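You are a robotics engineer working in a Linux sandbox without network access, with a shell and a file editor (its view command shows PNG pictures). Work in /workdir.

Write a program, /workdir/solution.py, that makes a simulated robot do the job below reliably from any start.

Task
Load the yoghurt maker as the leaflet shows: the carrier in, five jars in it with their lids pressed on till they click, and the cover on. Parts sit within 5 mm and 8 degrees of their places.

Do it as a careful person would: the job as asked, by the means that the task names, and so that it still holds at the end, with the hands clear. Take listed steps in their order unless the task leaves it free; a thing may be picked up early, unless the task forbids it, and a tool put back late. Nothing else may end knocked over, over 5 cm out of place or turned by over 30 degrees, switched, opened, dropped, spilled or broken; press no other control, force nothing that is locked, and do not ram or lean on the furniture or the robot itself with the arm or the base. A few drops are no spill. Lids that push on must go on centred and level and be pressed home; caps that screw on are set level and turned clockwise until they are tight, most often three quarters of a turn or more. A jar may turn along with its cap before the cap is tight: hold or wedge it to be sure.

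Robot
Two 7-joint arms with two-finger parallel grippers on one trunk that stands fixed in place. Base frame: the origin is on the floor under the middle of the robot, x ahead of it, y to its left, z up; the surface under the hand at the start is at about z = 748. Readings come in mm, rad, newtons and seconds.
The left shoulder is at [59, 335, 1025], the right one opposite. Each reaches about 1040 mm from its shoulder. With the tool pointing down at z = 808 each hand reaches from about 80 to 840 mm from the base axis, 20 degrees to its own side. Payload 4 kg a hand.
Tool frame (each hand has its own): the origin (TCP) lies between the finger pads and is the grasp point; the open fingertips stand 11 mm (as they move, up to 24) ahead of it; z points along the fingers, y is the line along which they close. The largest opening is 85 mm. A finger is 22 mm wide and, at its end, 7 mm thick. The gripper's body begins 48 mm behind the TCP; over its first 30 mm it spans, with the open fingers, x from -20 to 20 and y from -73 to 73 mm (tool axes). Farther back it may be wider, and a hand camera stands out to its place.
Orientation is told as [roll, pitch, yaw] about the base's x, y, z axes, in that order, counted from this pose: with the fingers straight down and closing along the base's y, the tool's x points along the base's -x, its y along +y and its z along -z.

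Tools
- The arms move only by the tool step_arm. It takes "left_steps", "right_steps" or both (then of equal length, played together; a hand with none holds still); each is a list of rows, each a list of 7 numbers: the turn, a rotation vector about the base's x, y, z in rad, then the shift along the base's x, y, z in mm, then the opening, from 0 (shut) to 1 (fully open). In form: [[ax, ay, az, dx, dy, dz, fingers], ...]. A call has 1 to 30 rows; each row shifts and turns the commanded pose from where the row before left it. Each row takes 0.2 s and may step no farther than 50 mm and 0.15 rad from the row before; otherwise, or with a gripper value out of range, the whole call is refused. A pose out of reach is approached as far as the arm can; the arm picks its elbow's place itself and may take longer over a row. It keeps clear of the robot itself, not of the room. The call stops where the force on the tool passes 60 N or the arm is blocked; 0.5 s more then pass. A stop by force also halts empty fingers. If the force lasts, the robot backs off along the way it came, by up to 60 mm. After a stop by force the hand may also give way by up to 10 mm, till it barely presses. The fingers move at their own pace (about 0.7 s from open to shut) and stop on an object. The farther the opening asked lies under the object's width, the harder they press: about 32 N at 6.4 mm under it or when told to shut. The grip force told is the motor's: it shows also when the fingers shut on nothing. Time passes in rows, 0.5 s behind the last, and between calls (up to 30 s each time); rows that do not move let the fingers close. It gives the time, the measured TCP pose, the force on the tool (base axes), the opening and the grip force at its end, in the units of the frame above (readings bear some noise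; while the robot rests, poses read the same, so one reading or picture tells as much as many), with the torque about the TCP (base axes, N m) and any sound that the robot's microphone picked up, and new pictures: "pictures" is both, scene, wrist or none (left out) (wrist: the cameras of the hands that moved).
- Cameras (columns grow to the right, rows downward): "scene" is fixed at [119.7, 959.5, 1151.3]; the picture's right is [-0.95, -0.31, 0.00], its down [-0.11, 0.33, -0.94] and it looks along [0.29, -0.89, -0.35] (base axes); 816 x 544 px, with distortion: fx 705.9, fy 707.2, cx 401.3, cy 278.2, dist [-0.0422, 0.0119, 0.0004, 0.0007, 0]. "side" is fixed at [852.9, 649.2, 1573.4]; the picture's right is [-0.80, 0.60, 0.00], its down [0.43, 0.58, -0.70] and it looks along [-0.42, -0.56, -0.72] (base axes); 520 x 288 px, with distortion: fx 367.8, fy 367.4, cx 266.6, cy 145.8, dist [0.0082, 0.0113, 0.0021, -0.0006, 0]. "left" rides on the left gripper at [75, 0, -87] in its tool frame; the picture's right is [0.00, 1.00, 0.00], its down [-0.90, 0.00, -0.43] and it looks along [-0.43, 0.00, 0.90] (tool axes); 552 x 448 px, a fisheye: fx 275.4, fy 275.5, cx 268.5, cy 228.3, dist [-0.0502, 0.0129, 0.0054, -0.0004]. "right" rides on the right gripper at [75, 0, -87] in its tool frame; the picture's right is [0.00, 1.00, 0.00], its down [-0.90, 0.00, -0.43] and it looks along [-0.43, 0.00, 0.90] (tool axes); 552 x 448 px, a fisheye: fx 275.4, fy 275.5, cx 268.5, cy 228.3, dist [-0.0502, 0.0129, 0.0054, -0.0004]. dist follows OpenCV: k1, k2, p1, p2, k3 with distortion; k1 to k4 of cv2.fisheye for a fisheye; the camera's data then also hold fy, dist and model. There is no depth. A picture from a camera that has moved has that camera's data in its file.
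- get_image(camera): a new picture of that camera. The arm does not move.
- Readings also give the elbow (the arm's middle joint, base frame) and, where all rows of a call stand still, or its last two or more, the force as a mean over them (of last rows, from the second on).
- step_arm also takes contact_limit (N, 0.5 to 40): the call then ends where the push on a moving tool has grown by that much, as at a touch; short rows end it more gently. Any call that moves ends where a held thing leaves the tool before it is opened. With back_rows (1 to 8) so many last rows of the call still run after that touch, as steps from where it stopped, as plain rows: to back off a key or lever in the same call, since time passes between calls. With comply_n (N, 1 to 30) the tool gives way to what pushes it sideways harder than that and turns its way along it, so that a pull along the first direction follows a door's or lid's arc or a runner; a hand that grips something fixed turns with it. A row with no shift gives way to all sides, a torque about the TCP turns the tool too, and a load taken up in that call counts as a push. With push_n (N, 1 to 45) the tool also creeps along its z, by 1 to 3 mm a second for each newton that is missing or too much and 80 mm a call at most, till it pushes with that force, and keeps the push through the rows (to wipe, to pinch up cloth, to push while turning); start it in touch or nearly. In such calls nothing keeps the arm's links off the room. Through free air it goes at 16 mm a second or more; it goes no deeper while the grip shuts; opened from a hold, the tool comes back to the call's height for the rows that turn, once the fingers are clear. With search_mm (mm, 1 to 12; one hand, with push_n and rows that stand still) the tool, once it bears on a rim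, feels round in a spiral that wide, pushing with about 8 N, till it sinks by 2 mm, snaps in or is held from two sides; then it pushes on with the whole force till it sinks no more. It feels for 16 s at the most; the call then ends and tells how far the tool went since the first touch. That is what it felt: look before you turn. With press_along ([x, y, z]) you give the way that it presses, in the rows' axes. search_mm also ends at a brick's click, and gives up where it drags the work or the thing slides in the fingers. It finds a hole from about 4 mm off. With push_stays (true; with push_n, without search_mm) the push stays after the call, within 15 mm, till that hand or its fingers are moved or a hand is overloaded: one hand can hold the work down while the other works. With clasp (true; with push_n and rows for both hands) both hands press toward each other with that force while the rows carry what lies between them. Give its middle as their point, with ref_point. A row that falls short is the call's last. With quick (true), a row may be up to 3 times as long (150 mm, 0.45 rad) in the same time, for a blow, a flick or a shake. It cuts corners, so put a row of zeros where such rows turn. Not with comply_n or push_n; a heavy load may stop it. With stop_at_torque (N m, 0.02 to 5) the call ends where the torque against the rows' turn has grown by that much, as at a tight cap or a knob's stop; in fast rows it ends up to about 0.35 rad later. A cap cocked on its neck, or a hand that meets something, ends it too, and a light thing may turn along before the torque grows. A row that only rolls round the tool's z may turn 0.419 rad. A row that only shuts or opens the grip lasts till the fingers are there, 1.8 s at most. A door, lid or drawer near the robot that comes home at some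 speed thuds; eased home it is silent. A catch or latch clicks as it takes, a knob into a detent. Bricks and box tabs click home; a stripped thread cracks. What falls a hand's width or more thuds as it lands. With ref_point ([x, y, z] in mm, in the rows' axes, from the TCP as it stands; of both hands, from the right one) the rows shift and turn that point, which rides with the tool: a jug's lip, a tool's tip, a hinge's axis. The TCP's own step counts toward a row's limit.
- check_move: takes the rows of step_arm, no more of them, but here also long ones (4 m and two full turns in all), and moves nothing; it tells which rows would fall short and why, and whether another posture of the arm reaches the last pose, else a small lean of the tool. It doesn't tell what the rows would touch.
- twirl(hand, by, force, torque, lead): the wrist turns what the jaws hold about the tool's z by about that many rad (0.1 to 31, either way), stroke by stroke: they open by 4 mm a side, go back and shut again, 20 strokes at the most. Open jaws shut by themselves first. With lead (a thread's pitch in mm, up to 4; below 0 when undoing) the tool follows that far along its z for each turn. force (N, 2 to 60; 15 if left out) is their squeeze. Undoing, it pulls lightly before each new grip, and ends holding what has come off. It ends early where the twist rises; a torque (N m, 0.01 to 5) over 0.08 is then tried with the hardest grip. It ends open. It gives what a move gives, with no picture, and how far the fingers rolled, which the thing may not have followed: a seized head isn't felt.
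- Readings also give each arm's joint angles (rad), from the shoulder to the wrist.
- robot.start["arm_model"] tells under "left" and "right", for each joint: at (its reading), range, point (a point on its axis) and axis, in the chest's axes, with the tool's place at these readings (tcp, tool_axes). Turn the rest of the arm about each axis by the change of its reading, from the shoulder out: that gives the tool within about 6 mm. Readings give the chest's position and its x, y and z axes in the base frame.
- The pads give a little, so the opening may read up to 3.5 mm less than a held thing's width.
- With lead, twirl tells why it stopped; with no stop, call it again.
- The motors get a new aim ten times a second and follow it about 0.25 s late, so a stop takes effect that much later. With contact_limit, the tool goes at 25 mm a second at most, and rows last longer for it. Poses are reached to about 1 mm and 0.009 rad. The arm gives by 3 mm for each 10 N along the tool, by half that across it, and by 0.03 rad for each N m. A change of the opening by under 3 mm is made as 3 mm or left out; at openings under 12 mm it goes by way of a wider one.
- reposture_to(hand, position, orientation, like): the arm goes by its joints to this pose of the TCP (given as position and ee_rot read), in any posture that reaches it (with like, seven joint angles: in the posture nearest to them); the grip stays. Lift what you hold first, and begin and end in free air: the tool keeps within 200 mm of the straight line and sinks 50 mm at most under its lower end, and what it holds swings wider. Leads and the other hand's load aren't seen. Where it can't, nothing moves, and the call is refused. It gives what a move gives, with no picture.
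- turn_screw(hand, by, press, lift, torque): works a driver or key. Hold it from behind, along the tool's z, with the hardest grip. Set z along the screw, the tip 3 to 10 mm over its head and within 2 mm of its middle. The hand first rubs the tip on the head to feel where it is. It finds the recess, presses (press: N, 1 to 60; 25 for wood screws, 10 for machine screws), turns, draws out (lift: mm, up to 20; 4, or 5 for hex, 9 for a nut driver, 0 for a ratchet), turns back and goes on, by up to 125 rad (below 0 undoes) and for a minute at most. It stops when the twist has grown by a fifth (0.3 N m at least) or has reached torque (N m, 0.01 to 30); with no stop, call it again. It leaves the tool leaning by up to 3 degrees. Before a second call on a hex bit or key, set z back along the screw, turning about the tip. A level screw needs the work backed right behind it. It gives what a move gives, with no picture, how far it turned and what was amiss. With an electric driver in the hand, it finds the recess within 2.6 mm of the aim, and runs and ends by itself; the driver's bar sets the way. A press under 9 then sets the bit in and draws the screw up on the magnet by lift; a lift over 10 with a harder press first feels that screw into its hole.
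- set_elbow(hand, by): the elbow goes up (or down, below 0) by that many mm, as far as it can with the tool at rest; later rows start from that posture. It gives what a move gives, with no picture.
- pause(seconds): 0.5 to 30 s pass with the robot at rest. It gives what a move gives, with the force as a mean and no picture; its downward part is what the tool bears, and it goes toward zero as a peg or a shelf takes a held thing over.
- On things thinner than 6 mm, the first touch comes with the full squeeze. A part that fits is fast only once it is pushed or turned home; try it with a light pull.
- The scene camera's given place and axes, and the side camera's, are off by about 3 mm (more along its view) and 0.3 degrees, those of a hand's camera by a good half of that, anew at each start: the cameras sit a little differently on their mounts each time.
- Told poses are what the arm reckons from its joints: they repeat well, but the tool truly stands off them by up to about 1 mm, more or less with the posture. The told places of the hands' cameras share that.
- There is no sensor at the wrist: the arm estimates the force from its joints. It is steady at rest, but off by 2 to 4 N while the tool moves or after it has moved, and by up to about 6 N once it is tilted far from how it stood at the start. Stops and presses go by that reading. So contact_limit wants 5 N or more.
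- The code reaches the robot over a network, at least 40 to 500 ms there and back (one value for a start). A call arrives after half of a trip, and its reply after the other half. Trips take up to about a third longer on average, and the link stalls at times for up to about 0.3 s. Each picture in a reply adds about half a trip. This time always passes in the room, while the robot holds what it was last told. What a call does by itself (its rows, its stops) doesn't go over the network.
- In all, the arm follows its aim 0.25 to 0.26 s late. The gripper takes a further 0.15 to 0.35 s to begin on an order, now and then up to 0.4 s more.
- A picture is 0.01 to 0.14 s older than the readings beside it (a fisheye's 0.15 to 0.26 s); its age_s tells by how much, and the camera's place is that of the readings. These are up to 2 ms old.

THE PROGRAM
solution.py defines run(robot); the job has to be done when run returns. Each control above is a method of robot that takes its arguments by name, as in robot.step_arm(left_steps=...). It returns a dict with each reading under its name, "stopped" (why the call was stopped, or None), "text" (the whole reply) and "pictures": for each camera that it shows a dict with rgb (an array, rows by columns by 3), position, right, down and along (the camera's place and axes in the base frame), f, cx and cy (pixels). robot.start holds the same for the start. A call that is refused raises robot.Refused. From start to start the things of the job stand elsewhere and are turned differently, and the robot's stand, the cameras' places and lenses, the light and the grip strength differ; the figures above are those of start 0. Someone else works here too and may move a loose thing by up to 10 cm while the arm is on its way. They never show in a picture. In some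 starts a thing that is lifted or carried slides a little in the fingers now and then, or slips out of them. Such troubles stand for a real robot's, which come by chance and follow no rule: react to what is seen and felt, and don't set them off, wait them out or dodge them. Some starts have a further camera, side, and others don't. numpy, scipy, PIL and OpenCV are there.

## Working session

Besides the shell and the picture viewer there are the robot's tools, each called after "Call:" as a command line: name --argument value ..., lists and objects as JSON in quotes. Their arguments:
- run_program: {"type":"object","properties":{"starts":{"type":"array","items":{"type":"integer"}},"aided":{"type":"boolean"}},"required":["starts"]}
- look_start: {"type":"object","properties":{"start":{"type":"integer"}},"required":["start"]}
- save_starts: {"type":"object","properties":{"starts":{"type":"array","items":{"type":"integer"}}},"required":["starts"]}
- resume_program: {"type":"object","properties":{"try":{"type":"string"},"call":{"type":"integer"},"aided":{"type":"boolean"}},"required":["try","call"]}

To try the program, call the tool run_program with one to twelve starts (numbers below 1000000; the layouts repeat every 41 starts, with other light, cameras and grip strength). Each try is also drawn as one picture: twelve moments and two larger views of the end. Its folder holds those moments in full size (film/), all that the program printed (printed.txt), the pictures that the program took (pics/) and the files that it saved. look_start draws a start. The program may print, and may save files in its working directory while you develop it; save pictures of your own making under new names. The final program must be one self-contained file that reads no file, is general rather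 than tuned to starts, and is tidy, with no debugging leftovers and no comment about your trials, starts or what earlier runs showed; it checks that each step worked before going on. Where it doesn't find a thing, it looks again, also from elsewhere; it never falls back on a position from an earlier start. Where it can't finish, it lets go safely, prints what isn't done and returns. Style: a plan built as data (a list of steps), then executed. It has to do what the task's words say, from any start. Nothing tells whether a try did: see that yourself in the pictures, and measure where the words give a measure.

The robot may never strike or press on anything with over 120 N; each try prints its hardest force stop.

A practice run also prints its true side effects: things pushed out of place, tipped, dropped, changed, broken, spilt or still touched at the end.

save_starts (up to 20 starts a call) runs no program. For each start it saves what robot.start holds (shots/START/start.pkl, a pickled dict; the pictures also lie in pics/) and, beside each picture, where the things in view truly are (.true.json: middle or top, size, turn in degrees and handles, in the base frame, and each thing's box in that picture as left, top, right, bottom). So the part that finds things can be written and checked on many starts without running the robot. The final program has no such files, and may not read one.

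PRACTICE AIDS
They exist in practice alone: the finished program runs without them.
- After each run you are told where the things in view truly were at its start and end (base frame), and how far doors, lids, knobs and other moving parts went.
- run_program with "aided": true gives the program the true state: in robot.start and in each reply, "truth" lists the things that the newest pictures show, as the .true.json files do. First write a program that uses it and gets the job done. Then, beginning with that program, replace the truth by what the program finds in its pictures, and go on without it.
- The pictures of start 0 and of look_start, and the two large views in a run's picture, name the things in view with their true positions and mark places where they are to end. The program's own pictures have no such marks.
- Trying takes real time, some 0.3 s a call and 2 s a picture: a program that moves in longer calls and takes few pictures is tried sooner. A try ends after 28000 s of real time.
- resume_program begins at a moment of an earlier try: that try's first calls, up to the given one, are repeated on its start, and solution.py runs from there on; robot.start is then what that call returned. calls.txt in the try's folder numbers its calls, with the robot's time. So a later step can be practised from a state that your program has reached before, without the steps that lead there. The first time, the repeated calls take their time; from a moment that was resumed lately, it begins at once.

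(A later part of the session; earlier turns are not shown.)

View /workdir/v/s.png

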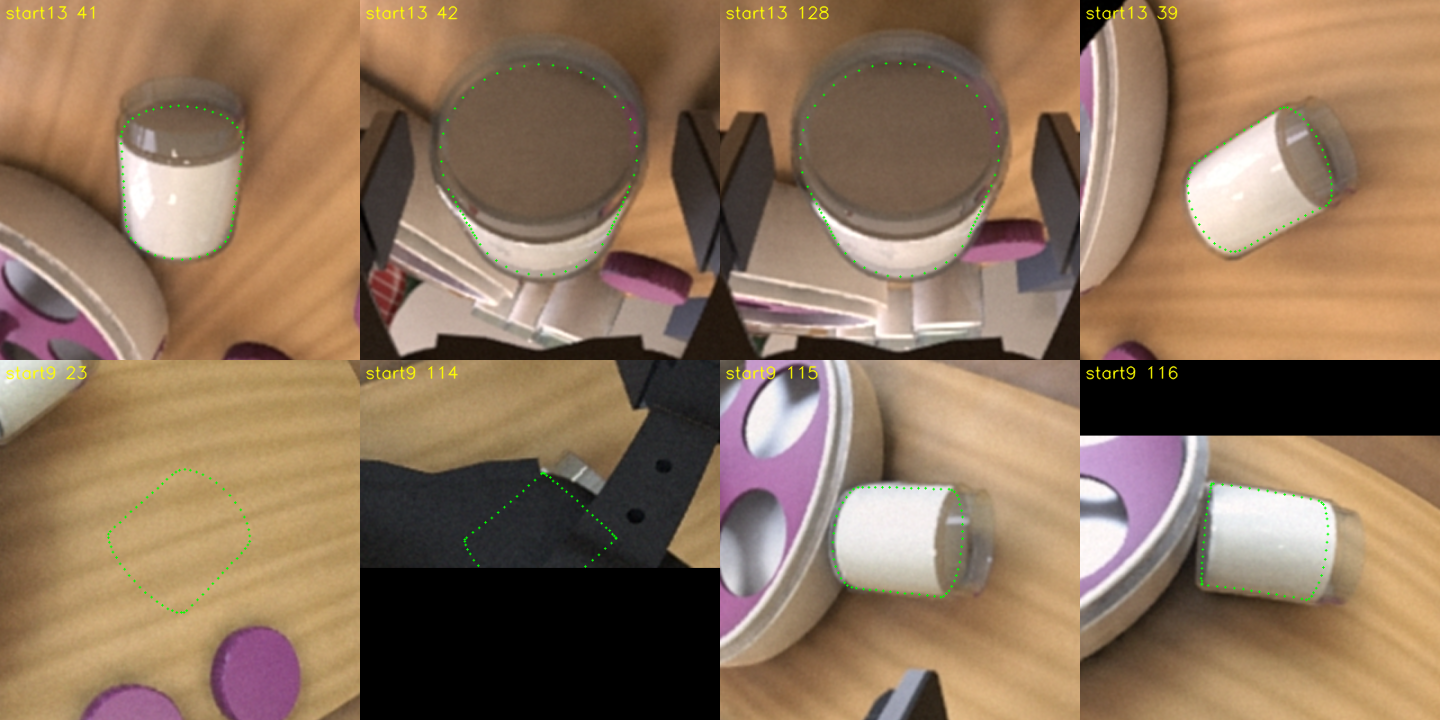

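```bash
cd /workdir && wc -l dev/p*.py && cat dev/build.sh && cat dev/p1_geom.py dev/p2_vision.py
```

```text
  260 dev/p1_geom.py
  450 dev/p2_vision.py
  184 dev/p3_motion.py
  478 dev/p4_task.py
   18 dev/prof.py
 1390 total
cd /workdir; cat dev/p1_geom.py dev/p2_vision.py dev/p3_motion.py dev/p4_task.py "$@" > solution.py; python3 -m pyflakes solution.py 2>/dev/null; python3 -c "import ast;ast.parse(open('solution.py').read())"; wc -l solution.py
"""Loads the yoghurt maker: the carrier, five jars, their lids and the cover.

Lengths are in mm and angles in rad, in the robot's base frame. The hand cameras find the
things; every step is checked by sight and touch, and tried again where it did not work.
"""
from contextlib import suppress
from copy import copy
from dataclasses import dataclass, field, replace
from functools import lru_cache
from itertools import product
from math import radians

import cv2
import numpy as np
from scipy import ndimage
from scipy.spatial.transform import Rotation

UP = np.array([0.0, 0.0, 1.0])
TABLE, BOARD = 748.0, 760.0     # heights of the table's top, and of the board that lies on it
HANDS = ("left", "right")
OPEN = 85                       # the fingers' widest gap


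# ---------------------------------------------------------------- the things

@dataclass(frozen=True)
class Shape:
    """How a kind of thing looks, and how it is held."""
    colour: str         # the layer of a picture in which the thing shows
    outline: tuple      # the cylinder that shows in it: radius, from height, to height
    solid: tuple = ()   # the tubes that a hand keeps clear of: outer and inner radius, height
    width: float = 0    # between the pads when it is held
    tips: float = 0     # height of the fingertips' lowest corner when it is held
    bite: float = 0     # how far the fingertips then reach past its axis


SHAPES = {
    "board": Shape("yellow", (0, 0, 0)),
    "base": Shape("pale", (108, 11, 49), ((108, 0, 22), (108, 100, 58))),
    "carrier": Shape("purple", (97.6, 0, 4), ((97, 0, 3), (10, 0, 50)), 19.6, 23, 5),
    "jar": Shape("pale", (24.8, 6, 54), ((27, 0, 68),), 53.8, 38, 5),
    "lid": Shape("purple", (28, 0, 14), ((28.5, 0, 15),), 56.7, 2.5),
    "cover": Shape("purple", (15.5, 68, 81), ((108, 0, 60), (16, 0, 81)), 31.6, 63),
}
RAISED_LID = replace(SHAPES["lid"], colour="vivid", outline=(27.6, 2, 15))   # against the carrier
BOARD_SIZE = np.array([340.0, 840.0])
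HOLE_RADIUS, HOLE_RING, HOLE_PITCH = 28.2, 62.0, radians(72)
COVER_RIM = (106.5, 2.0)                 # radius and height of the cover's purple ring
LABEL = (41.2, 15.5, 41.5)               # half the width of the base's label, from and to height
SEAT = {"carrier": 42, "jar": 22, "lid": 81, "cover": 50}   # heights above the base's foot
RIM = {"carrier": 16, "jar": 23, "lid": 9, "cover": 8}      # how much higher it sits if it misses


@dataclass(eq=False)
class Thing:
    """A thing as it is thought to stand."""
    kind: str
    foot: np.ndarray                     # middle of its bottom
    axis: np.ndarray = field(default_factory=UP.copy)
    yaw: float = 0.0                     # toward a hole of the carrier, or the base's label
    support: float = 0.0                 # share of its outline that the pictures bear out
    misses: int = 0                      # how often a picture failed to show it at its place

    @property
    def shape(self):
        return RAISED_LID if self.kind == "lid" and self.foot[2] > BOARD + 30 else SHAPES[self.kind]

    @property
    def radius(self):
        return self.shape.solid[0][0]

    @property
    def wide(self):
        return self.radius > 50

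    @property
    def tilt(self):
        return float(np.arccos(np.clip(self.axis[2], -1, 1)))

    @property
    def middle(self):
        """Middle of the part that shows in the pictures."""
        return self.at(np.mean(self.shape.outline[1:]))

    @property
    def lying(self):
        return self.tilt > radians(55)

    @property
    def bottom(self):
        """Height of its lowest point."""
        radius, _, top = self.shape.solid[0]
        return min(self.foot[2], self.at(top)[2]) - radius * np.sin(self.tilt)

    @property
    def top(self):
        """Height of its highest point."""
        return max(self.at(top)[2] + radius * np.sin(self.tilt)
                   for radius, _, top in self.shape.solid)

    def at(self, height):
        return self.foot + height * self.axis

    def holes(self):
        return [self.foot + HOLE_RING * bearing(self.yaw + i * HOLE_PITCH) for i in range(5)]


def laid_jar(place, yaw):
    """A jar that lies on this place with its mouth toward the yaw."""
    jar = Thing("jar", place, bearing(yaw), yaw)
    return replace(jar, foot=2 * place - jar.middle + jar.radius * UP)


def unit(v):
    return v / (np.linalg.norm(v, axis=-1, keepdims=True) + 1e-9)


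def bearing(angle):
    """The level unit vector, or vectors, at this angle from the x axis."""
    return np.stack([np.cos(angle), np.sin(angle), np.zeros_like(angle)], -1)


def azimuth(v):
    return float(np.arctan2(v[1], v[0]))


def wrap(angle, period=2 * np.pi):
    return (angle + period / 2) % period - period / 2


def apart(a, b):
    """Distance as seen from above."""
    return float(np.hypot(a[0] - b[0], a[1] - b[1]))


def at_height(point, z):
    return np.array([point[0], point[1], z])


def turn(rotation_vector):
    return Rotation.from_rotvec(rotation_vector).as_matrix()


def upright_to(axis):
    """The shortest rotation that takes the vertical to this axis."""
    hinge = np.cross(UP, axis) + [1e-7, 0, 0]
    return turn(unit(hinge) * np.arccos(np.clip(axis[2], -1, 1)))


def inside(board, points):
    """How far within the board's edges these points lie, as seen from above."""
    local = (points - board.foot) @ turn(board.yaw * UP)
    return np.min(BOARD_SIZE / 2 - np.abs(local[..., :2]), -1)


def on_edge(thing, board):
    """Whether the thing is so near the board's edge that this may prop it up."""
    return -thing.radius - 15 < inside(board, thing.middle) < 8


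def behind(board, points):
    """How far beyond the board's far edge, where the leaflet stands, these points lie."""
    return (points - board.foot) @ bearing(board.yaw) - BOARD_SIZE[0] / 2


def clearance(points, things):
    """The least distance from any of these points to any of the things; below 0 inside one."""
    least = np.inf
    for thing in things:
        height = (points - thing.foot) @ thing.axis
        radius = np.linalg.norm(points - thing.at(height[:, None]), axis=1)
        for outer, inner, top in thing.shape.solid:
            beside = np.maximum(radius - outer, inner - radius) if inner else radius - outer
            beyond = np.maximum(height - top, -height)
            outside = np.hypot(beside.clip(0), beyond.clip(0))
            within = np.maximum(beside, beyond).clip(None, 0)
            least = min(least, np.min(outside + within))
    return least


# ---------------------------------------------------------------- the hand

CAMERA = np.array([75.0, 0.0, -87.0])    # in the tool's frame


@dataclass(eq=False)
class Pose:
    """A frame: its origin, and its axes as columns."""
    place: np.ndarray
    axes: np.ndarray

    def world(self, points):
        return np.asarray(points) @ self.axes.T + self.place

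    def local(self, points):
        return (np.asarray(points) - self.place) @ self.axes

    def shifted(self, by):
        return Pose(self.place + by, self.axes)


def attitude(heading, lean):
    """Tool axes with the camera on the side of the heading and the fingers leaning that way."""
    return turn([0, 0, heading]) @ turn([0, -lean, 0]) @ np.diag([1.0, -1.0, -1.0])


def heading_of(axes):
    return azimuth(np.cross(UP, axes[:, 1]))


def carried(thing, before, after):
    """The thing as it stands once the hand that holds it has gone from one pose to the other."""
    spin = after.axes @ before.axes.T
    return replace(thing, foot=after.world(before.local(thing.foot)), axis=spin @ thing.axis,
                   yaw=azimuth(spin @ bearing(thing.yaw)))


def fingertip(gap):
    """How far the fingertips stand ahead of the TCP at this opening."""
    return np.sqrt(57.15 ** 2 - (gap / 2 - 4.9) ** 2) - 32.5


@lru_cache(maxsize=None)
def finger_blocks(gap):
    """Surface points of the convex blocks that make up fingers and palm, in the tool's frame."""
    half, tip = gap / 2, fingertip(gap)
    sections = [  # from and to: z, half width along x, least and greatest y
        ((tip, 11, half, half + 7), (tip - 36, 11, half, half + 12)),
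        ((tip - 36, 13.5, half, half + 20), (tip - 57, 19.5, half, half + 32)),
        ((tip - 44, 19.5, half - 2, half + 22), (-62, 19.5, 5, 30)),
        ((tip - 57, 14, half, half + 32), (-95, 14, 30, 66)),
        ((-48, 20, 0, 22), (-80, 36, 0, 42)),
    ]
    along, across, out = np.meshgrid(np.linspace(0, 1, 6), [-1, 0, 1], [0, 0.5, 1])
    blocks = []
    for first, last in sections:
        z, wide, inner, outer = (a + (b - a) * along for a, b in zip(first, last))
        points = np.stack([across * wide, inner + out * (outer - inner), z], -1).reshape(-1, 3)
        blocks += [points, points * [1, -1, 1]]
    return blocks


@lru_cache(maxsize=None)
def hand_points(gap):
    """Surface points of fingers, palm, wrist and camera, in the tool's frame."""
    ring = bearing(np.arange(12) * np.pi / 6)
    wrist = [48 * ring + z * UP for z in range(-100, -370, -24)]
    camera = [CAMERA + 24 * ring + z * UP for z in (10, -10, -30)]
    return np.concatenate(finger_blocks(gap) + wrist + camera)


def grip_pose(thing, heading, lean):
    """The pose in which a hand holds the thing; heading and lean count from the thing's own."""
    shape = thing.shape
    axes = upright_to(thing.axis) @ attitude(thing.yaw + heading, lean)
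    pinch = [-4 if lean >= 0 else 4, 0, fingertip(shape.width) - shape.bite]
    height = shape.tips + shape.bite * np.cos(lean) + 7 * abs(np.sin(lean))
    return Pose(thing.at(height) - axes @ pinch, axes)


# ---------------------------------------------------------------- pictures

class View:
    """A picture of a hand camera: its lens, and layers that tell how purple or pale it is."""

    def __init__(self, picture, tool, gap, mount):
        self.tool, self.gap, self.eye = tool, gap, tool.world(mount)
        self.axes = np.array([picture[k] for k in ("right", "down", "along")], float)
        self.focal = np.array([picture["f"], picture["fy"]])
        self.centre = np.array([picture["cx"], picture["cy"]]) - 0.5
        self.distortion = np.append(picture["dist"][::-1], 1.0)
        self.rgb = cv2.GaussianBlur(np.asarray(picture["rgb"], np.float32), (0, 0), 0.6)
        red, green, blue = np.moveaxis(self.rgb, -1, 0)
        purple = red + blue - 2 * green
        self.layers = {"purple": np.clip(3 * purple / (red + green + blue + 25), -0.1, 1.2),
                       "vivid": np.clip(purple / 100, 0, None),
                       "pale": (np.minimum(green, blue) - red / 2) / 90,
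                       "yellow": (green - blue) / 70,
                       "light": np.log(green + 15)}
        rows, columns = np.indices(red.shape)
        self.clear = np.uint8(np.hypot(columns - self.centre[0], rows - self.centre[1]) < 281)
        for block in finger_blocks(round(gap)):
            self.hide(tool.world(block), margin=4)

    def project(self, points):
        """The pixels at which the fisheye shows these points."""
        q = (points - self.eye) @ self.axes.T
        off = np.hypot(q[..., 0], q[..., 1]) + 1e-9
        angle = np.minimum(np.arctan2(off, q[..., 2]), 1.5)
        bent = angle * np.polyval(self.distortion, angle ** 2)
        return q[..., :2] * (bent / off)[..., None] * self.focal + self.centre

    def hide(self, points, margin):
        """Leaves out the part of the picture that these points enclose."""
        hull = cv2.convexHull(np.int32(np.round(self.project(points))))
        cv2.fillPoly(self.clear, [hull], 0)
        cv2.polylines(self.clear, [hull], True, 0, 2 * margin)

    def without(self, things):
        """This view, but for the parts of it that these things cover."""
        view = copy(self)
        view.clear = self.clear.copy()
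        for thing in things:
            for radius, _, top in thing.shape.solid:
                ends = [circle(thing.at(height), thing.axis, radius, 24) for height in (0, top)]
                view.hide(np.concatenate(ends), margin=2)
        return view

    def shows(self, points):
        return np.isfinite(self.read("pale", self.project(points)))

    def colours(self, pixels):
        return cv2.remap(self.rgb, np.float32(pixels), None, cv2.INTER_LINEAR)

    def read(self, layer, pixels):
        """The layer at these pixels; nan where they are hidden."""
        where = [pixels[..., 1], pixels[..., 0]]
        values = ndimage.map_coordinates(self.layers[layer], where, order=1)
        return np.where(ndimage.map_coordinates(self.clear, where, order=0) > 0, values, np.nan)


def circle(centre, axis, radius, count):
    angles = np.arange(count) * 2 * np.pi / count
    return centre + radius * bearing(angles) @ upright_to(axis).T


def polyline(corners, count):
    """Evenly spaced points along the lines that join the corners."""
    knots = np.append(0, np.cumsum(np.linalg.norm(np.diff(corners, axis=0), axis=1)))
    along = (np.arange(count) + 0.5) * knots[-1] / count
    return np.stack([np.interp(along, knots, column) for column in np.transpose(corners)], -1)


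def silhouette(thing, radius, low, high, eye, count):
    """Points in order round the outline of a cylinder on the thing's axis, as seen from the eye."""
    height = (eye - thing.foot) @ thing.axis
    out = eye - thing.at(height)
    near_end, far_end = (high, low) if height > (low + high) / 2 else (low, high)
    if np.linalg.norm(out) < 1.02 * radius:
        return circle(thing.at(near_end), thing.axis, radius, count)
    toward = unit(out)
    side = np.cross(thing.axis, toward)
    graze = np.arccos(radius / np.linalg.norm(out))
    back = graze if low < height < high else 2 * np.pi - graze
    angles = np.array([-graze, graze, graze, -graze if low < height < high else back, -graze])
    heights = np.array([far_end, far_end, near_end, near_end, far_end], float)
    lengths = [2 * graze * radius, high - low, abs(angles[3] - graze) * radius, high - low]
    knots = np.append(0, np.cumsum(lengths))
    along = (np.arange(count) + 0.5) * knots[-1] / count
    angle = np.where(along > knots[3], -graze, np.interp(along, knots, angles))[:, None]
    return (thing.foot + np.interp(along, knots, heights)[:, None] * thing.axis
            + radius * (np.cos(angle) * toward + np.sin(angle) * side))


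def bore(centre, axis, eye, count=40):
    """Points round the opening that a hole of the carrier shows to the eye."""
    rim = circle(centre, axis, HOLE_RADIUS, count)
    wall_shows = np.sum((eye - rim) * (rim - centre), -1) < 0
    return rim + np.where(wall_shows, 0, SHAPES["carrier"].outline[2])[:, None] * axis
< truncated lines 368-420 >
...(steps / reach) ** 2), 1)
    between = (before - after)[best] / (2 * np.minimum((before - 2 * here + after)[best], -1e-6))
    strength = np.clip((response[best] - 0.04) / 0.2, 0, 1) * (merit[best] > 0)
    return normals, steps[best[1]] + 0.5 * between.clip(-0.5, 0.5), strength, length


def misfit(thing, view, contour, reach):
    """What edges() finds, with how each point's pixel follows shifts and turns of the thing."""
    points, layer, sense = contour
    normals, offsets, strengths, lengths = edges(view, layer, points, sense, reach)
    swings = np.cross(np.eye(3)[:, None], points - thing.middle) / 100
    nudges = np.concatenate([np.broadcast_to(np.eye(3)[:, None], swings.shape), swings])
    slopes = np.sum((view.project(points + nudges) - view.project(points)) * normals, -1)
    return slopes.T * [1, 1, 1, 100, 100, 100], offsets, strengths, lengths


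# How far each of x, y, z and the turns about them may be off before a fit; 0 holds it fixed.
SHIFTING = (30, 30, 0, 0, 0, 0)
SLIDING = (30, 30, 0, 0, 0, 0.3)
LEVEL = (30, 30, 5, 0, 0, 0.3)
ROLLING = (30, 30, 1, 0, 0, 0.5)
SINKING = (1, 1, 5, 0, 0, 0)
FLOATING = (5, 5, 5, 0, 0, 0)
LOOSE = (30, 30, 30, 0.5, 0.5, 0.5)


def fit(thing, views, freedom, reaches=(8, 5, 3, 2, 2), shows=contours):
    """The thing, moved so that its contours lie on the edges in these views."""
    freedom, moved = np.array(freedom, float), np.zeros(6)
    for reach in (*reaches, 2):
        found = [misfit(thing, view, contour, reach)
                 for view in views for contour in shows(thing, view.eye)]
        if not found:
            return replace(thing, support=0.0)
        slopes, offsets, strengths, lengths = map(np.concatenate, zip(*found))
        rows, weights, step = slopes * freedom, strengths * lengths, np.zeros(6)
        for scale in (reach, reach / 2, reach / 3, reach / 3):
            trusted = rows.T * (0.2 * weights / (1 + ((offsets - rows @ step) / scale) ** 2) ** 2)
            step = np.linalg.solve(trusted @ rows + np.eye(6), trusted @ offsets - moved)
        support = weights @ np.exp(-0.5 * (offsets - rows @ step) ** 2) / (lengths.sum() + 15)
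        moved += step
        shift, spin = np.split(step * freedom, 2)
        axis = turn(spin) @ thing.axis
        foot = thing.middle + shift + turn(spin) @ (thing.foot - thing.middle)
        thing = replace(thing, foot=foot, axis=axis, yaw=thing.yaw + spin[2], support=support)
    return thing


def best_of(things):
    return max(things, key=lambda thing: thing.support)


def facing(thing, views):
    """The views that look down on the thing and have its middle clear, the steepest first."""
    def steepness(view):
        return unit(view.eye - thing.middle)[2]

    clear = [view for view in views if view.shows(thing.middle[None])[0] and steepness(view) > 0.61]
    return sorted(clear, key=steepness, reverse=True)


# ---------------------------------------------------------------- finding things

SEEN, SEEN_AGAIN = 0.45, 0.25   # the support from which a thing counts as found, or as still there
CELL = 3.0
AREA = np.dstack(np.mgrid[210:920:CELL, -720:820:CELL])     # the part of the table that is searched


def plan_view(views, layer, z):
    """The layer as a map of the level z over AREA, averaged over the views; nan where unseen."""
    points = np.dstack([AREA, np.full(AREA.shape[:2], z)])
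    total, count = np.zeros(AREA.shape[:2]), np.zeros(AREA.shape[:2])
    for view in views:
        values = view.read(layer, view.project(points))
        weight = np.clip(unit(view.eye - points)[..., 2] - 0.55, 0, 1) * np.isfinite(values)
        total += np.nan_to_num(values) * weight
        count += weight
    return np.where(count > 0.02, total / (count + 1e-9), np.nan)


def local_mean(image, kernel):
    """For each cell of a map, the mean over the kernel laid round it."""
    kernel = np.float32(kernel)
    seen = cv2.filter2D(np.float32(np.isfinite(image)), -1, kernel)
    total = cv2.filter2D(np.float32(np.nan_to_num(image)), -1, kernel)
    return total / np.maximum(seen, 0.6 * kernel.sum())


def ring_mean(image, inner, outer):
    size = int(outer / CELL) + 1
    radius = np.hypot(*np.mgrid[-size:size + 1, -size:size + 1]) * CELL
    return local_mean(image, (radius >= inner) & (radius <= outer))


def find_board(views):
    """The board, which is yellower than the table round it."""
    image = np.nan_to_num(plan_view(views, "yellow", BOARD))
    image /= np.percentile(image, 94)
    size = np.int32(BOARD_SIZE / CELL)
    score = ndimage.uniform_filter(np.clip(image - 0.6, 0, 0.3), size, mode="constant") ** 2
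    for axis, way in ((0, 1), (0, -1), (1, 1), (1, -1)):
        inner, outer = np.roll(image, -4 * way, axis), np.roll(image, 4 * way, axis)
        edge = np.clip(inner - outer - 0.04, 0, 0.15) * (inner > 0.55)
        edge = ndimage.uniform_filter(edge, (5, size[1]) if axis == 0 else (size[0], 5))
        score *= np.roll(edge, way * size[axis] // 2, axis) + 0.005
    middle = at_height(AREA.reshape(-1, 2)[score.argmax()], BOARD)
    guesses = [Thing("board", middle, yaw=yaw) for yaw in (-0.03, 0.03)]
    return best_of(fit(guess, views, (10, 10, 0, 0, 0, 0.05)) for guess in guesses)


def likely_places(kind, views, most, lift=0):
    """Places that look like a thing of this kind, so far above the board; the best first."""
    shape = Thing(kind, (BOARD + lift) * UP).shape
    radius, low, high = shape.outline
    level = BOARD + lift + {"base": 54, "jar": 22}.get(kind, (low + high) / 2)
    image = plan_view(views, shape.colour, level)
    body = (radius - 12, radius - 2) if kind == "base" else (0, 0.85 * radius)
    score = ring_mean(image, *body) - ring_mean(image, radius + 4, radius + 14)
    if kind == "cover" and not lift:
        image = plan_view(views, "purple", BOARD + COVER_RIM[1])
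        rim = ring_mean(image, COVER_RIM[0] - 4, COVER_RIM[0] + 4) - ring_mean(image, 85, 97)
        score = np.minimum(score, 8 * rim)
    peaks = (score == ndimage.maximum_filter(score, int(max(radius, 30) / CELL))) & (score > 0.12)
    return [at_height(p, BOARD + lift) for p in AREA[peaks][np.argsort(-score[peaks])[:most]]]


def hole_yaw(carrier, views):
    """The direction of one of the carrier's holes, from the rhythm of purple round its ring."""
    angles = np.linspace(0, 2 * np.pi, 120, endpoint=False)
    ring = circle(carrier.at(2), carrier.axis, HOLE_RING, len(angles))
    values = np.array([v.read("purple", v.project(ring)) for v in views]).reshape(-1, len(angles))
    return float(np.angle(np.nansum((0.4 - values) * np.exp(5j * angles))) / 5)


def with_label(base, eye):
    """The contours of the base, and that of its label."""
    half, low, high = LABEL
    corners = [(-half, low), (half, low), (half, high), (-half, high), (-half, low)]
    along, height = polyline(corners, 80).T
    label = base.at(height[:, None]) + base.radius * bearing(base.yaw + along / base.radius)
    return contours(base, eye) + [(label, "purple", 1)]


def label_yaw(base, views):
    """The direction of the purple label on the base's wall; None unless both its ends show."""
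    half, low, high = LABEL
    outward = bearing(np.radians(np.arange(360)))
    wall = base.at(np.linspace(low, high, 10)[:, None]) + base.radius * outward[:, None]
    total, count = np.zeros(360), np.zeros(360)
    for view in views:
        values = view.read("purple", view.project(wall)).max(1).clip(0, 0.6)
        squarely = np.sum(unit(view.eye - wall[:, 0]) * outward, -1)
        weight = np.clip(squarely - 0.12, 0, 1) ** 2 * np.isfinite(values)
        total += np.nan_to_num(values) * weight
        count += weight
    profile = np.where(count > 0, total / (count + 1e-12), np.nan)
    rise = np.mean([np.roll(profile, -i) - np.roll(profile, i) for i in range(1, 5)], 0)
    degrees = round(np.degrees(half / base.radius))
    ends = np.nan_to_num([np.roll(rise, degrees), -np.roll(rise, -degrees)])
    middle = np.argmax(ends.prod(0).clip(0) * (ends[0] > 0))
    if ends[:, middle].min() <= 0.18:
        return None
    roughly = replace(base, yaw=wrap(radians(middle)))
    return fit(roughly, views[-1:], LEVEL, (5, 3, 2), with_label).yaw


def mouth_first(jar, views):
    """The lying jar, with its axis toward the end at which the glass neck pales the wood."""
    across = unit(np.cross(UP, jar.axis))

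    def paleness(toward):
        spots = np.array([jar.middle + a * toward + b * across
                          for a in (30, 33, 36) for b in (-12, -6, 0, 6, 12)])
        pale = np.ravel([view.read("pale", view.project(spots))
                         for view in views if (view.eye - spots[0]) @ toward > -40])
        pale = pale[np.isfinite(pale)]
        return np.median(pale) if len(pale) else np.nan

    if not paleness(jar.axis) < paleness(-jar.axis):
        return jar
    return replace(jar, foot=2 * jar.middle - jar.foot, axis=-jar.axis)


def settled(thing, views, board):
    """The fitted jar or lid, brought to rest on the board or the table where it is near that."""
    margin, tilt = inside(board, thing.middle), np.degrees(thing.tilt)
    floors = [at_height(thing.middle, z)
              for z, possible in ((BOARD, margin > -8), (TABLE, margin < 8)) if possible]
    rests = []
    if tilt < 20:
        rests += [Thing(thing.kind, floor) for floor in floors]
    if tilt > 75 and thing.kind == "jar":
        rests += [laid_jar(floor, azimuth(thing.axis)) for floor in floors]
    if tilt > 8 and on_edge(thing, board) or not rests:
        rests.append(replace(thing, foot=thing.foot + (floors[-1][2] - thing.bottom) * UP))
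    near = [rest for rest in rests if abs(rest.middle[2] - thing.middle[2]) < 12]
    return best_of([fit(rest, views, SHIFTING, (3, 2)) for rest in near] or [thing])


def identify(kind, place, views, board):
    """The best fit of a thing of this kind near the place, however it stands or lies."""
    guess = Thing(kind, place)
    views = facing(guess, views)[:2 if kind == "base" else None]
    if kind == "carrier":
        guess.yaw = hole_yaw(guess, views)
    if guess.wide:
        found = fit(guess, views, SLIDING)
        return fit(found, views, LOOSE, (5, 3, 2)) if on_edge(found, board) else found
    level = fit(guess, views, (30, 30, 3, 0, 0, 0), (8, 5))
    starts = [level]
    if on_edge(level, board):
        nudges = bearing(board.yaw + np.arange(4) * np.pi / 2)
        downhill = nudges[np.argmin(inside(board, level.middle + nudges))]
        for tilt in np.radians([0, 14, 22]):
            foot = at_height(level.middle, TABLE + level.radius * np.sin(tilt))
            propped = Thing(kind, foot, np.cos(tilt) * UP + np.sin(tilt) * downhill)
            propped.foot += at_height(level.middle - propped.middle, 0)
            starts.append(fit(propped, views, SHIFTING, (5, 3)))
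    found = best_of(fit(start, views, LOOSE, (4, 3, 2)) for start in starts)
    if kind == "jar":
        below = at_height(found.middle, BOARD if inside(board, found.middle) > 0 else TABLE)
        lying = [fit(laid_jar(below, yaw), views, ROLLING, (6, 4, 3, 2))
                 for yaw in np.radians([0, 45, 90, 135])]
        found = best_of([found] + lying)
    if found.lying:
        slid = [replace(found, foot=found.foot + by * found.axis) for by in (-12, -6, 0, 6, 12)]
        found = best_of(fit(start, views, ROLLING, (4, 3, 2)) for start in slid)
    return settled(mouth_first(found, views) if found.lying else found, views, board)


def find(kind, count, views, board, others):
    """Up to so many things of this kind that rest on the board or table, apart from the others."""
    candidates = [identify(kind, place, views, board)
                  for place in likely_places(kind, views, 2 * count + 2)]
    found = []
    for thing in sorted(candidates, key=lambda t: -t.support):
        crowded = any(apart(thing.middle, o.middle) < o.radius + 15 for o in others + found)
        resting = TABLE - 3 < thing.bottom < BOARD + 3 and behind(board, thing.middle) < 30
        if thing.support > SEEN and resting and not crowded:
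            found.append(thing)
    return found[:count]


def leanings(step, most):
    """Unit vectors that spread evenly from the vertical to so many degrees off it."""
    rings = [circle(np.cos(tilt) * UP, UP, np.sin(tilt), round(360 * np.sin(tilt) / step) or 1)
             for tilt in np.radians(np.arange(0, most + 1, step))]
    return np.concatenate(rings)


def tumbled(thing, views):
    """The best fit of the thing near its place, whatever it rests on and however it leans."""
    views, guesses = facing(thing, views), []
    for axis in leanings(*((12, 36) if thing.wide else (30, 90 if thing.kind == "jar" else 60))):
        guess = Thing(thing.kind, thing.foot, axis)
        guess.foot = guess.foot + thing.middle - guess.middle
        guess.yaw = hole_yaw(guess, views) if thing.kind == "carrier" else 0.0
        guesses.append(fit(guess, views[:4], LOOSE, (12, 8, 5)))
    guesses.sort(key=lambda guess: -guess.support)
    found = best_of(fit(guess, views, LOOSE, (5, 3, 2)) for guess in guesses[:3])
    return mouth_first(found, views) if found.lying else found


def find_fallen(kind, views, board, others):
    """A list with a thing of this kind that rests on or against the others, where one shows."""
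    _, low, high = SHAPES[kind].outline
    solid = [other for other in others if other.kind != "carrier"]

    def has_room(thing, needed):
        return (clearance(thing.middle[None], solid) > needed and thing.bottom > TABLE - 4
                and inside(board, thing.middle) > -40 and behind(board, thing.middle) < -20)

    most = 12 if kind in ("jar", "lid") else 2
    guesses = [Thing(kind, place)
               for lift in (15, 50, 90) for place in likely_places(kind, views, most, lift)]
    fits = [tumbled(guess, views) for guess in guesses if has_room(guess, -5)]
    fits = [thing for thing in fits
            if thing.support > SEEN and has_room(thing, (high - low) / 2 - 5)]
    return [best_of(fits)] if fits else []


def camera_mount(pictures, tool):
    """Where a hand's camera truly sits in the tool's frame, from how it sees the open pads."""
    blend = dict(pictures[-1], rgb=np.mean([p["rgb"] for p in pictures], 0))
    view = View(blend, tool, OPEN, CAMERA)
    view.clear[:] = 1
    half, tip = OPEN / 2, fingertip(OPEN)
    face = polyline([(11, half, tip), (-11, half, tip), (-11, half, tip - 38.5),
                     (11, half + 1.3, tip - 38.5), (11, half + 1.3, tip)], 64)

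    def pads(marker, _eye):
        return [(marker.foot + face * [1, side, 1] @ tool.axes.T, "light", -1) for side in (1, -1)]

    offsets = product((-3, 0, 3), (-3, 0, 3), (-5, 0, 5))
    markers = [Thing("lid", tool.world(offset)) for offset in offsets]  # only their feet count
    seen = best_of(fit(marker, [view], FLOATING, (5, 3, 2, 2), pads) for marker in markers)
    return CAMERA - tool.local(seen.foot) if seen.support > 0.4 else tool.local(blend["position"])
```

```bash
cd /workdir && cat dev/p3_motion.py
```

```text
# ---------------------------------------------------------------- the arms

class Surprise(Exception):
    """Something is not as a step expects it."""


TRAVEL = 876.0                  # between places a hand stays above this height at least
SAG = 9.0                       # and its load this much higher, as it may slide down
WRIST = np.array([0.0, 0.0, -309.5])    # in the tool's frame
REACH = (300, 700)              # least and greatest distance of the wrist from the shoulder
REST_PLACE, REST_HEADING = (400, 560, 1040), 0.58                 # of the left hand
REST_JOINTS = [-0.58, 0.3, 0.0, 1.6, 0.0, 1.1, 0.0]
TOLD_AXES = np.diag([-1.0, 1.0, -1.0])                            # at a told orientation of zero
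STILL = np.zeros(6)


def rows_between(start, end, pace):
    """Turns and shifts from one pose to the other; the camera never swings round behind."""
    headings = heading_of(start.axes), heading_of(end.axes)
    first, last = (turn(-heading * UP) @ pose.axes for heading, pose in zip(headings, (start, end)))
    tip, swing = Rotation.from_matrix(last @ first.T).as_rotvec(), headings[1] - headings[0]
    shift = end.place - start.place
    count = int(max(np.linalg.norm(shift) / pace, (abs(swing) + np.linalg.norm(tip)) / 0.14)) + 1
    axes = Rotation.from_matrix([
        turn((headings[0] + share * swing) * UP) @ turn(share * tip) @ first
        for share in np.linspace(0, 1, count + 1)])
    return [np.append(spin, shift / count) for spin in (axes[1:] * axes[:-1].inv()).as_rotvec()]


class Arm:
    """One arm with its hand, its camera and the thing that it holds."""

    def __init__(self, robot, hand):
        self.robot, self.hand, self.side = robot, hand, 1 if hand == "left" else -1
        start = robot.start
        chest = Pose(np.array(start["chest position"]), np.transpose(start["chest axes"]))
        self.shoulder = chest.world(start["arm_model"][hand]["point"][1])
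        self.mount, self.opening, self.altitude = CAMERA, OPEN, TRAVEL
        self.pose = self.gap = self.load = self.open_view = None
        self.heard, self.resting = "", False
        self.note(start)

    def note(self, reply):
        """Takes over the readings of a reply."""
        axes = Rotation.from_euler("xyz", reply[self.hand + "_ee_rot"]).as_matrix() @ TOLD_AXES
        pose = Pose(np.array(reply[self.hand + "_position"]), axes)
        if self.load:
            self.load = carried(self.load, self.pose, pose)
        self.pose, self.gap = pose, reply[self.hand + "_finger_gap"]
        self.heard += str(reply.get("heard", ""))
        if self.load and self.gap < self.load.shape.width - 8:
            self.load = None
            raise Surprise("it slipped out of the fingers")

    def step(self, moves, **options):
        """Plays these turns and shifts; tells whether they ran to their end."""
        self.resting = False
        for first in range(0, len(moves), 30):
            rows = [[*map(float, move), self.opening / OPEN] for move in moves[first:first + 30]]
            reply = self.robot.step_arm(**{self.hand + "_steps": rows}, **options)
            self.note(reply)
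            if reply["stopped"]:
                return False
        return True

    def set_gap(self, opening):
        if opening != self.opening:
            self.opening = opening
            self.step([STILL])

    def move(self, pose):
        """Goes straight to the pose, through free air."""
        for _ in range(3):
            if not self.step(rows_between(self.pose, pose, 30 if self.load else 45) + [STILL]):
                raise Surprise("the arm was stopped on its way")
            askew = Rotation.from_matrix(self.pose.axes @ pose.axes.T).magnitude()
            if np.linalg.norm(self.pose.place - pose.place) < 2.5 and askew < 0.02:
                return
        raise Surprise("the arm does not get there")

    def feel(self, shift, force, pace):
        """Goes slowly by this shift or till it touches something; gives the way that is left."""
        target = self.pose.shifted(shift)
        for _ in range(4):
            before = self.pose.place
            free = self.step(rows_between(self.pose, target, pace), contact_limit=force)
            if free or np.linalg.norm(self.pose.place - before) < 2:
                break
        return np.linalg.norm(target.place - self.pose.place)

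    def lower(self, foot, rim):
        """Lowers the load onto this place; tells whether it is borne there, not a rim higher."""
        self.feel(foot + (rim + 16) * UP - self.load.foot, 10, 5)
        self.move(self.pose.shifted(at_height(foot - self.load.foot, 0)))
        self.feel((foot[2] - 10 - self.load.foot[2]) * UP, 7, 2)
        short = self.load.foot[2] - foot[2]
        if short > -7 and (short < rim / 2 or short - self.slide() < rim / 2):
            return True
        self.move(self.pose.shifted(8 * UP))
        return False

    def aloft(self, pose):
        """The pose, raised as far as hand and load need to pass over everything."""
        lift = self.altitude - pose.world(hand_points(round(self.gap)))[:, 2].min()
        if self.load:
            lift = max(lift, self.altitude + SAG - carried(self.load, self.pose, pose).bottom)
        return pose.shifted(max(lift, 0) * UP)

    def rise(self):
        """Goes straight up, where the hand or its load is too low to travel."""
        if self.aloft(self.pose).place[2] > self.pose.place[2] + 4:
            self.move(self.aloft(self.pose))

    def travel(self, pose):
        """Goes over the things to the pose, or to above it where it is low."""
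        self.rise()
        self.move(self.aloft(pose))

    def rest(self):
        """Takes the hand out of the other's way, and the arm into its usual posture."""
        if self.resting:
            return
        home = Pose(np.multiply(REST_PLACE, [1.0, self.side, 1.0]),
                    attitude(self.side * REST_HEADING, 0))
        told = Rotation.from_matrix(home.axes @ TOLD_AXES).as_euler("xyz")
        self.rise()
        if self.pose.place[2] < home.place[2] - 50:
            halfway = at_height((self.pose.place + home.place) / 2, home.place[2])
            self.step(rows_between(self.pose, Pose(halfway, self.pose.axes), 45))
        for _ in range(2):
            try:
                self.note(self.robot.reposture_to(hand=self.hand, position=home.place.tolist(),
                                                  orientation=told.tolist(), like=REST_JOINTS))
                break
            except self.robot.Refused:
                self.step(rows_between(self.pose, home, 45))
        self.resting = np.linalg.norm(self.pose.place - home.place) < 30

    def ease(self, pose):
        """How comfortably the arm reaches the pose: above 0 where it does."""
        wrist = pose.world(WRIST) - self.shoulder
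        stretch, twist = np.linalg.norm(wrist), abs(heading_of(pose.axes) - azimuth(wrist))
        from_trunk = pose.place[0] - max(220, 120 - self.side * pose.place[1])
        return min(stretch - REACH[0], REACH[1] - stretch, from_trunk, 50 * (2.2 - twist)) / 3

    def picture(self):
        return self.robot.get_image(camera=self.hand)["pictures"][self.hand]

    def look(self):
        return View(self.picture(), self.pose, self.gap, self.mount)

    def pose_with_eye(self, eye, axes):
        return Pose(eye - axes @ self.mount, axes)

    def look_down(self, point, axes):
        """A view from right above the point, with open fingers."""
        self.rise()
        self.set_gap(OPEN)
        self.travel(self.pose_with_eye(point, axes))
        return self.look()

    def scan(self, poses):
        """Views from these poses, which also tell how the camera sits on the hand."""
        self.set_gap(OPEN)
        shots = []
        for pose in poses:
            self.travel(pose)
            shots.append((self.picture(), self.pose))
        self.mount = camera_mount([picture for picture, _ in shots], self.pose)
        self.open_view = View(*shots[-1], OPEN, self.mount)
        return [View(picture, pose, OPEN, self.mount) for picture, pose in shots]

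    def would_see(self, pose, points):
        """Which of these points the camera would see from the pose, past the open fingers."""
        return self.open_view.shows(self.open_view.tool.world(pose.local(points)))

    def slide(self):
        """How far the camera shows the load to have slid down between the fingers."""
        view = self.look()
        lower = [replace(self.load, foot=self.load.foot - by * UP) for by in (0, 7, 14, 21)]
        seen = best_of(fit(thing, [view], SINKING, (4, 3, 2)) for thing in lower)
        return self.load.foot[2] - seen.foot[2]
```

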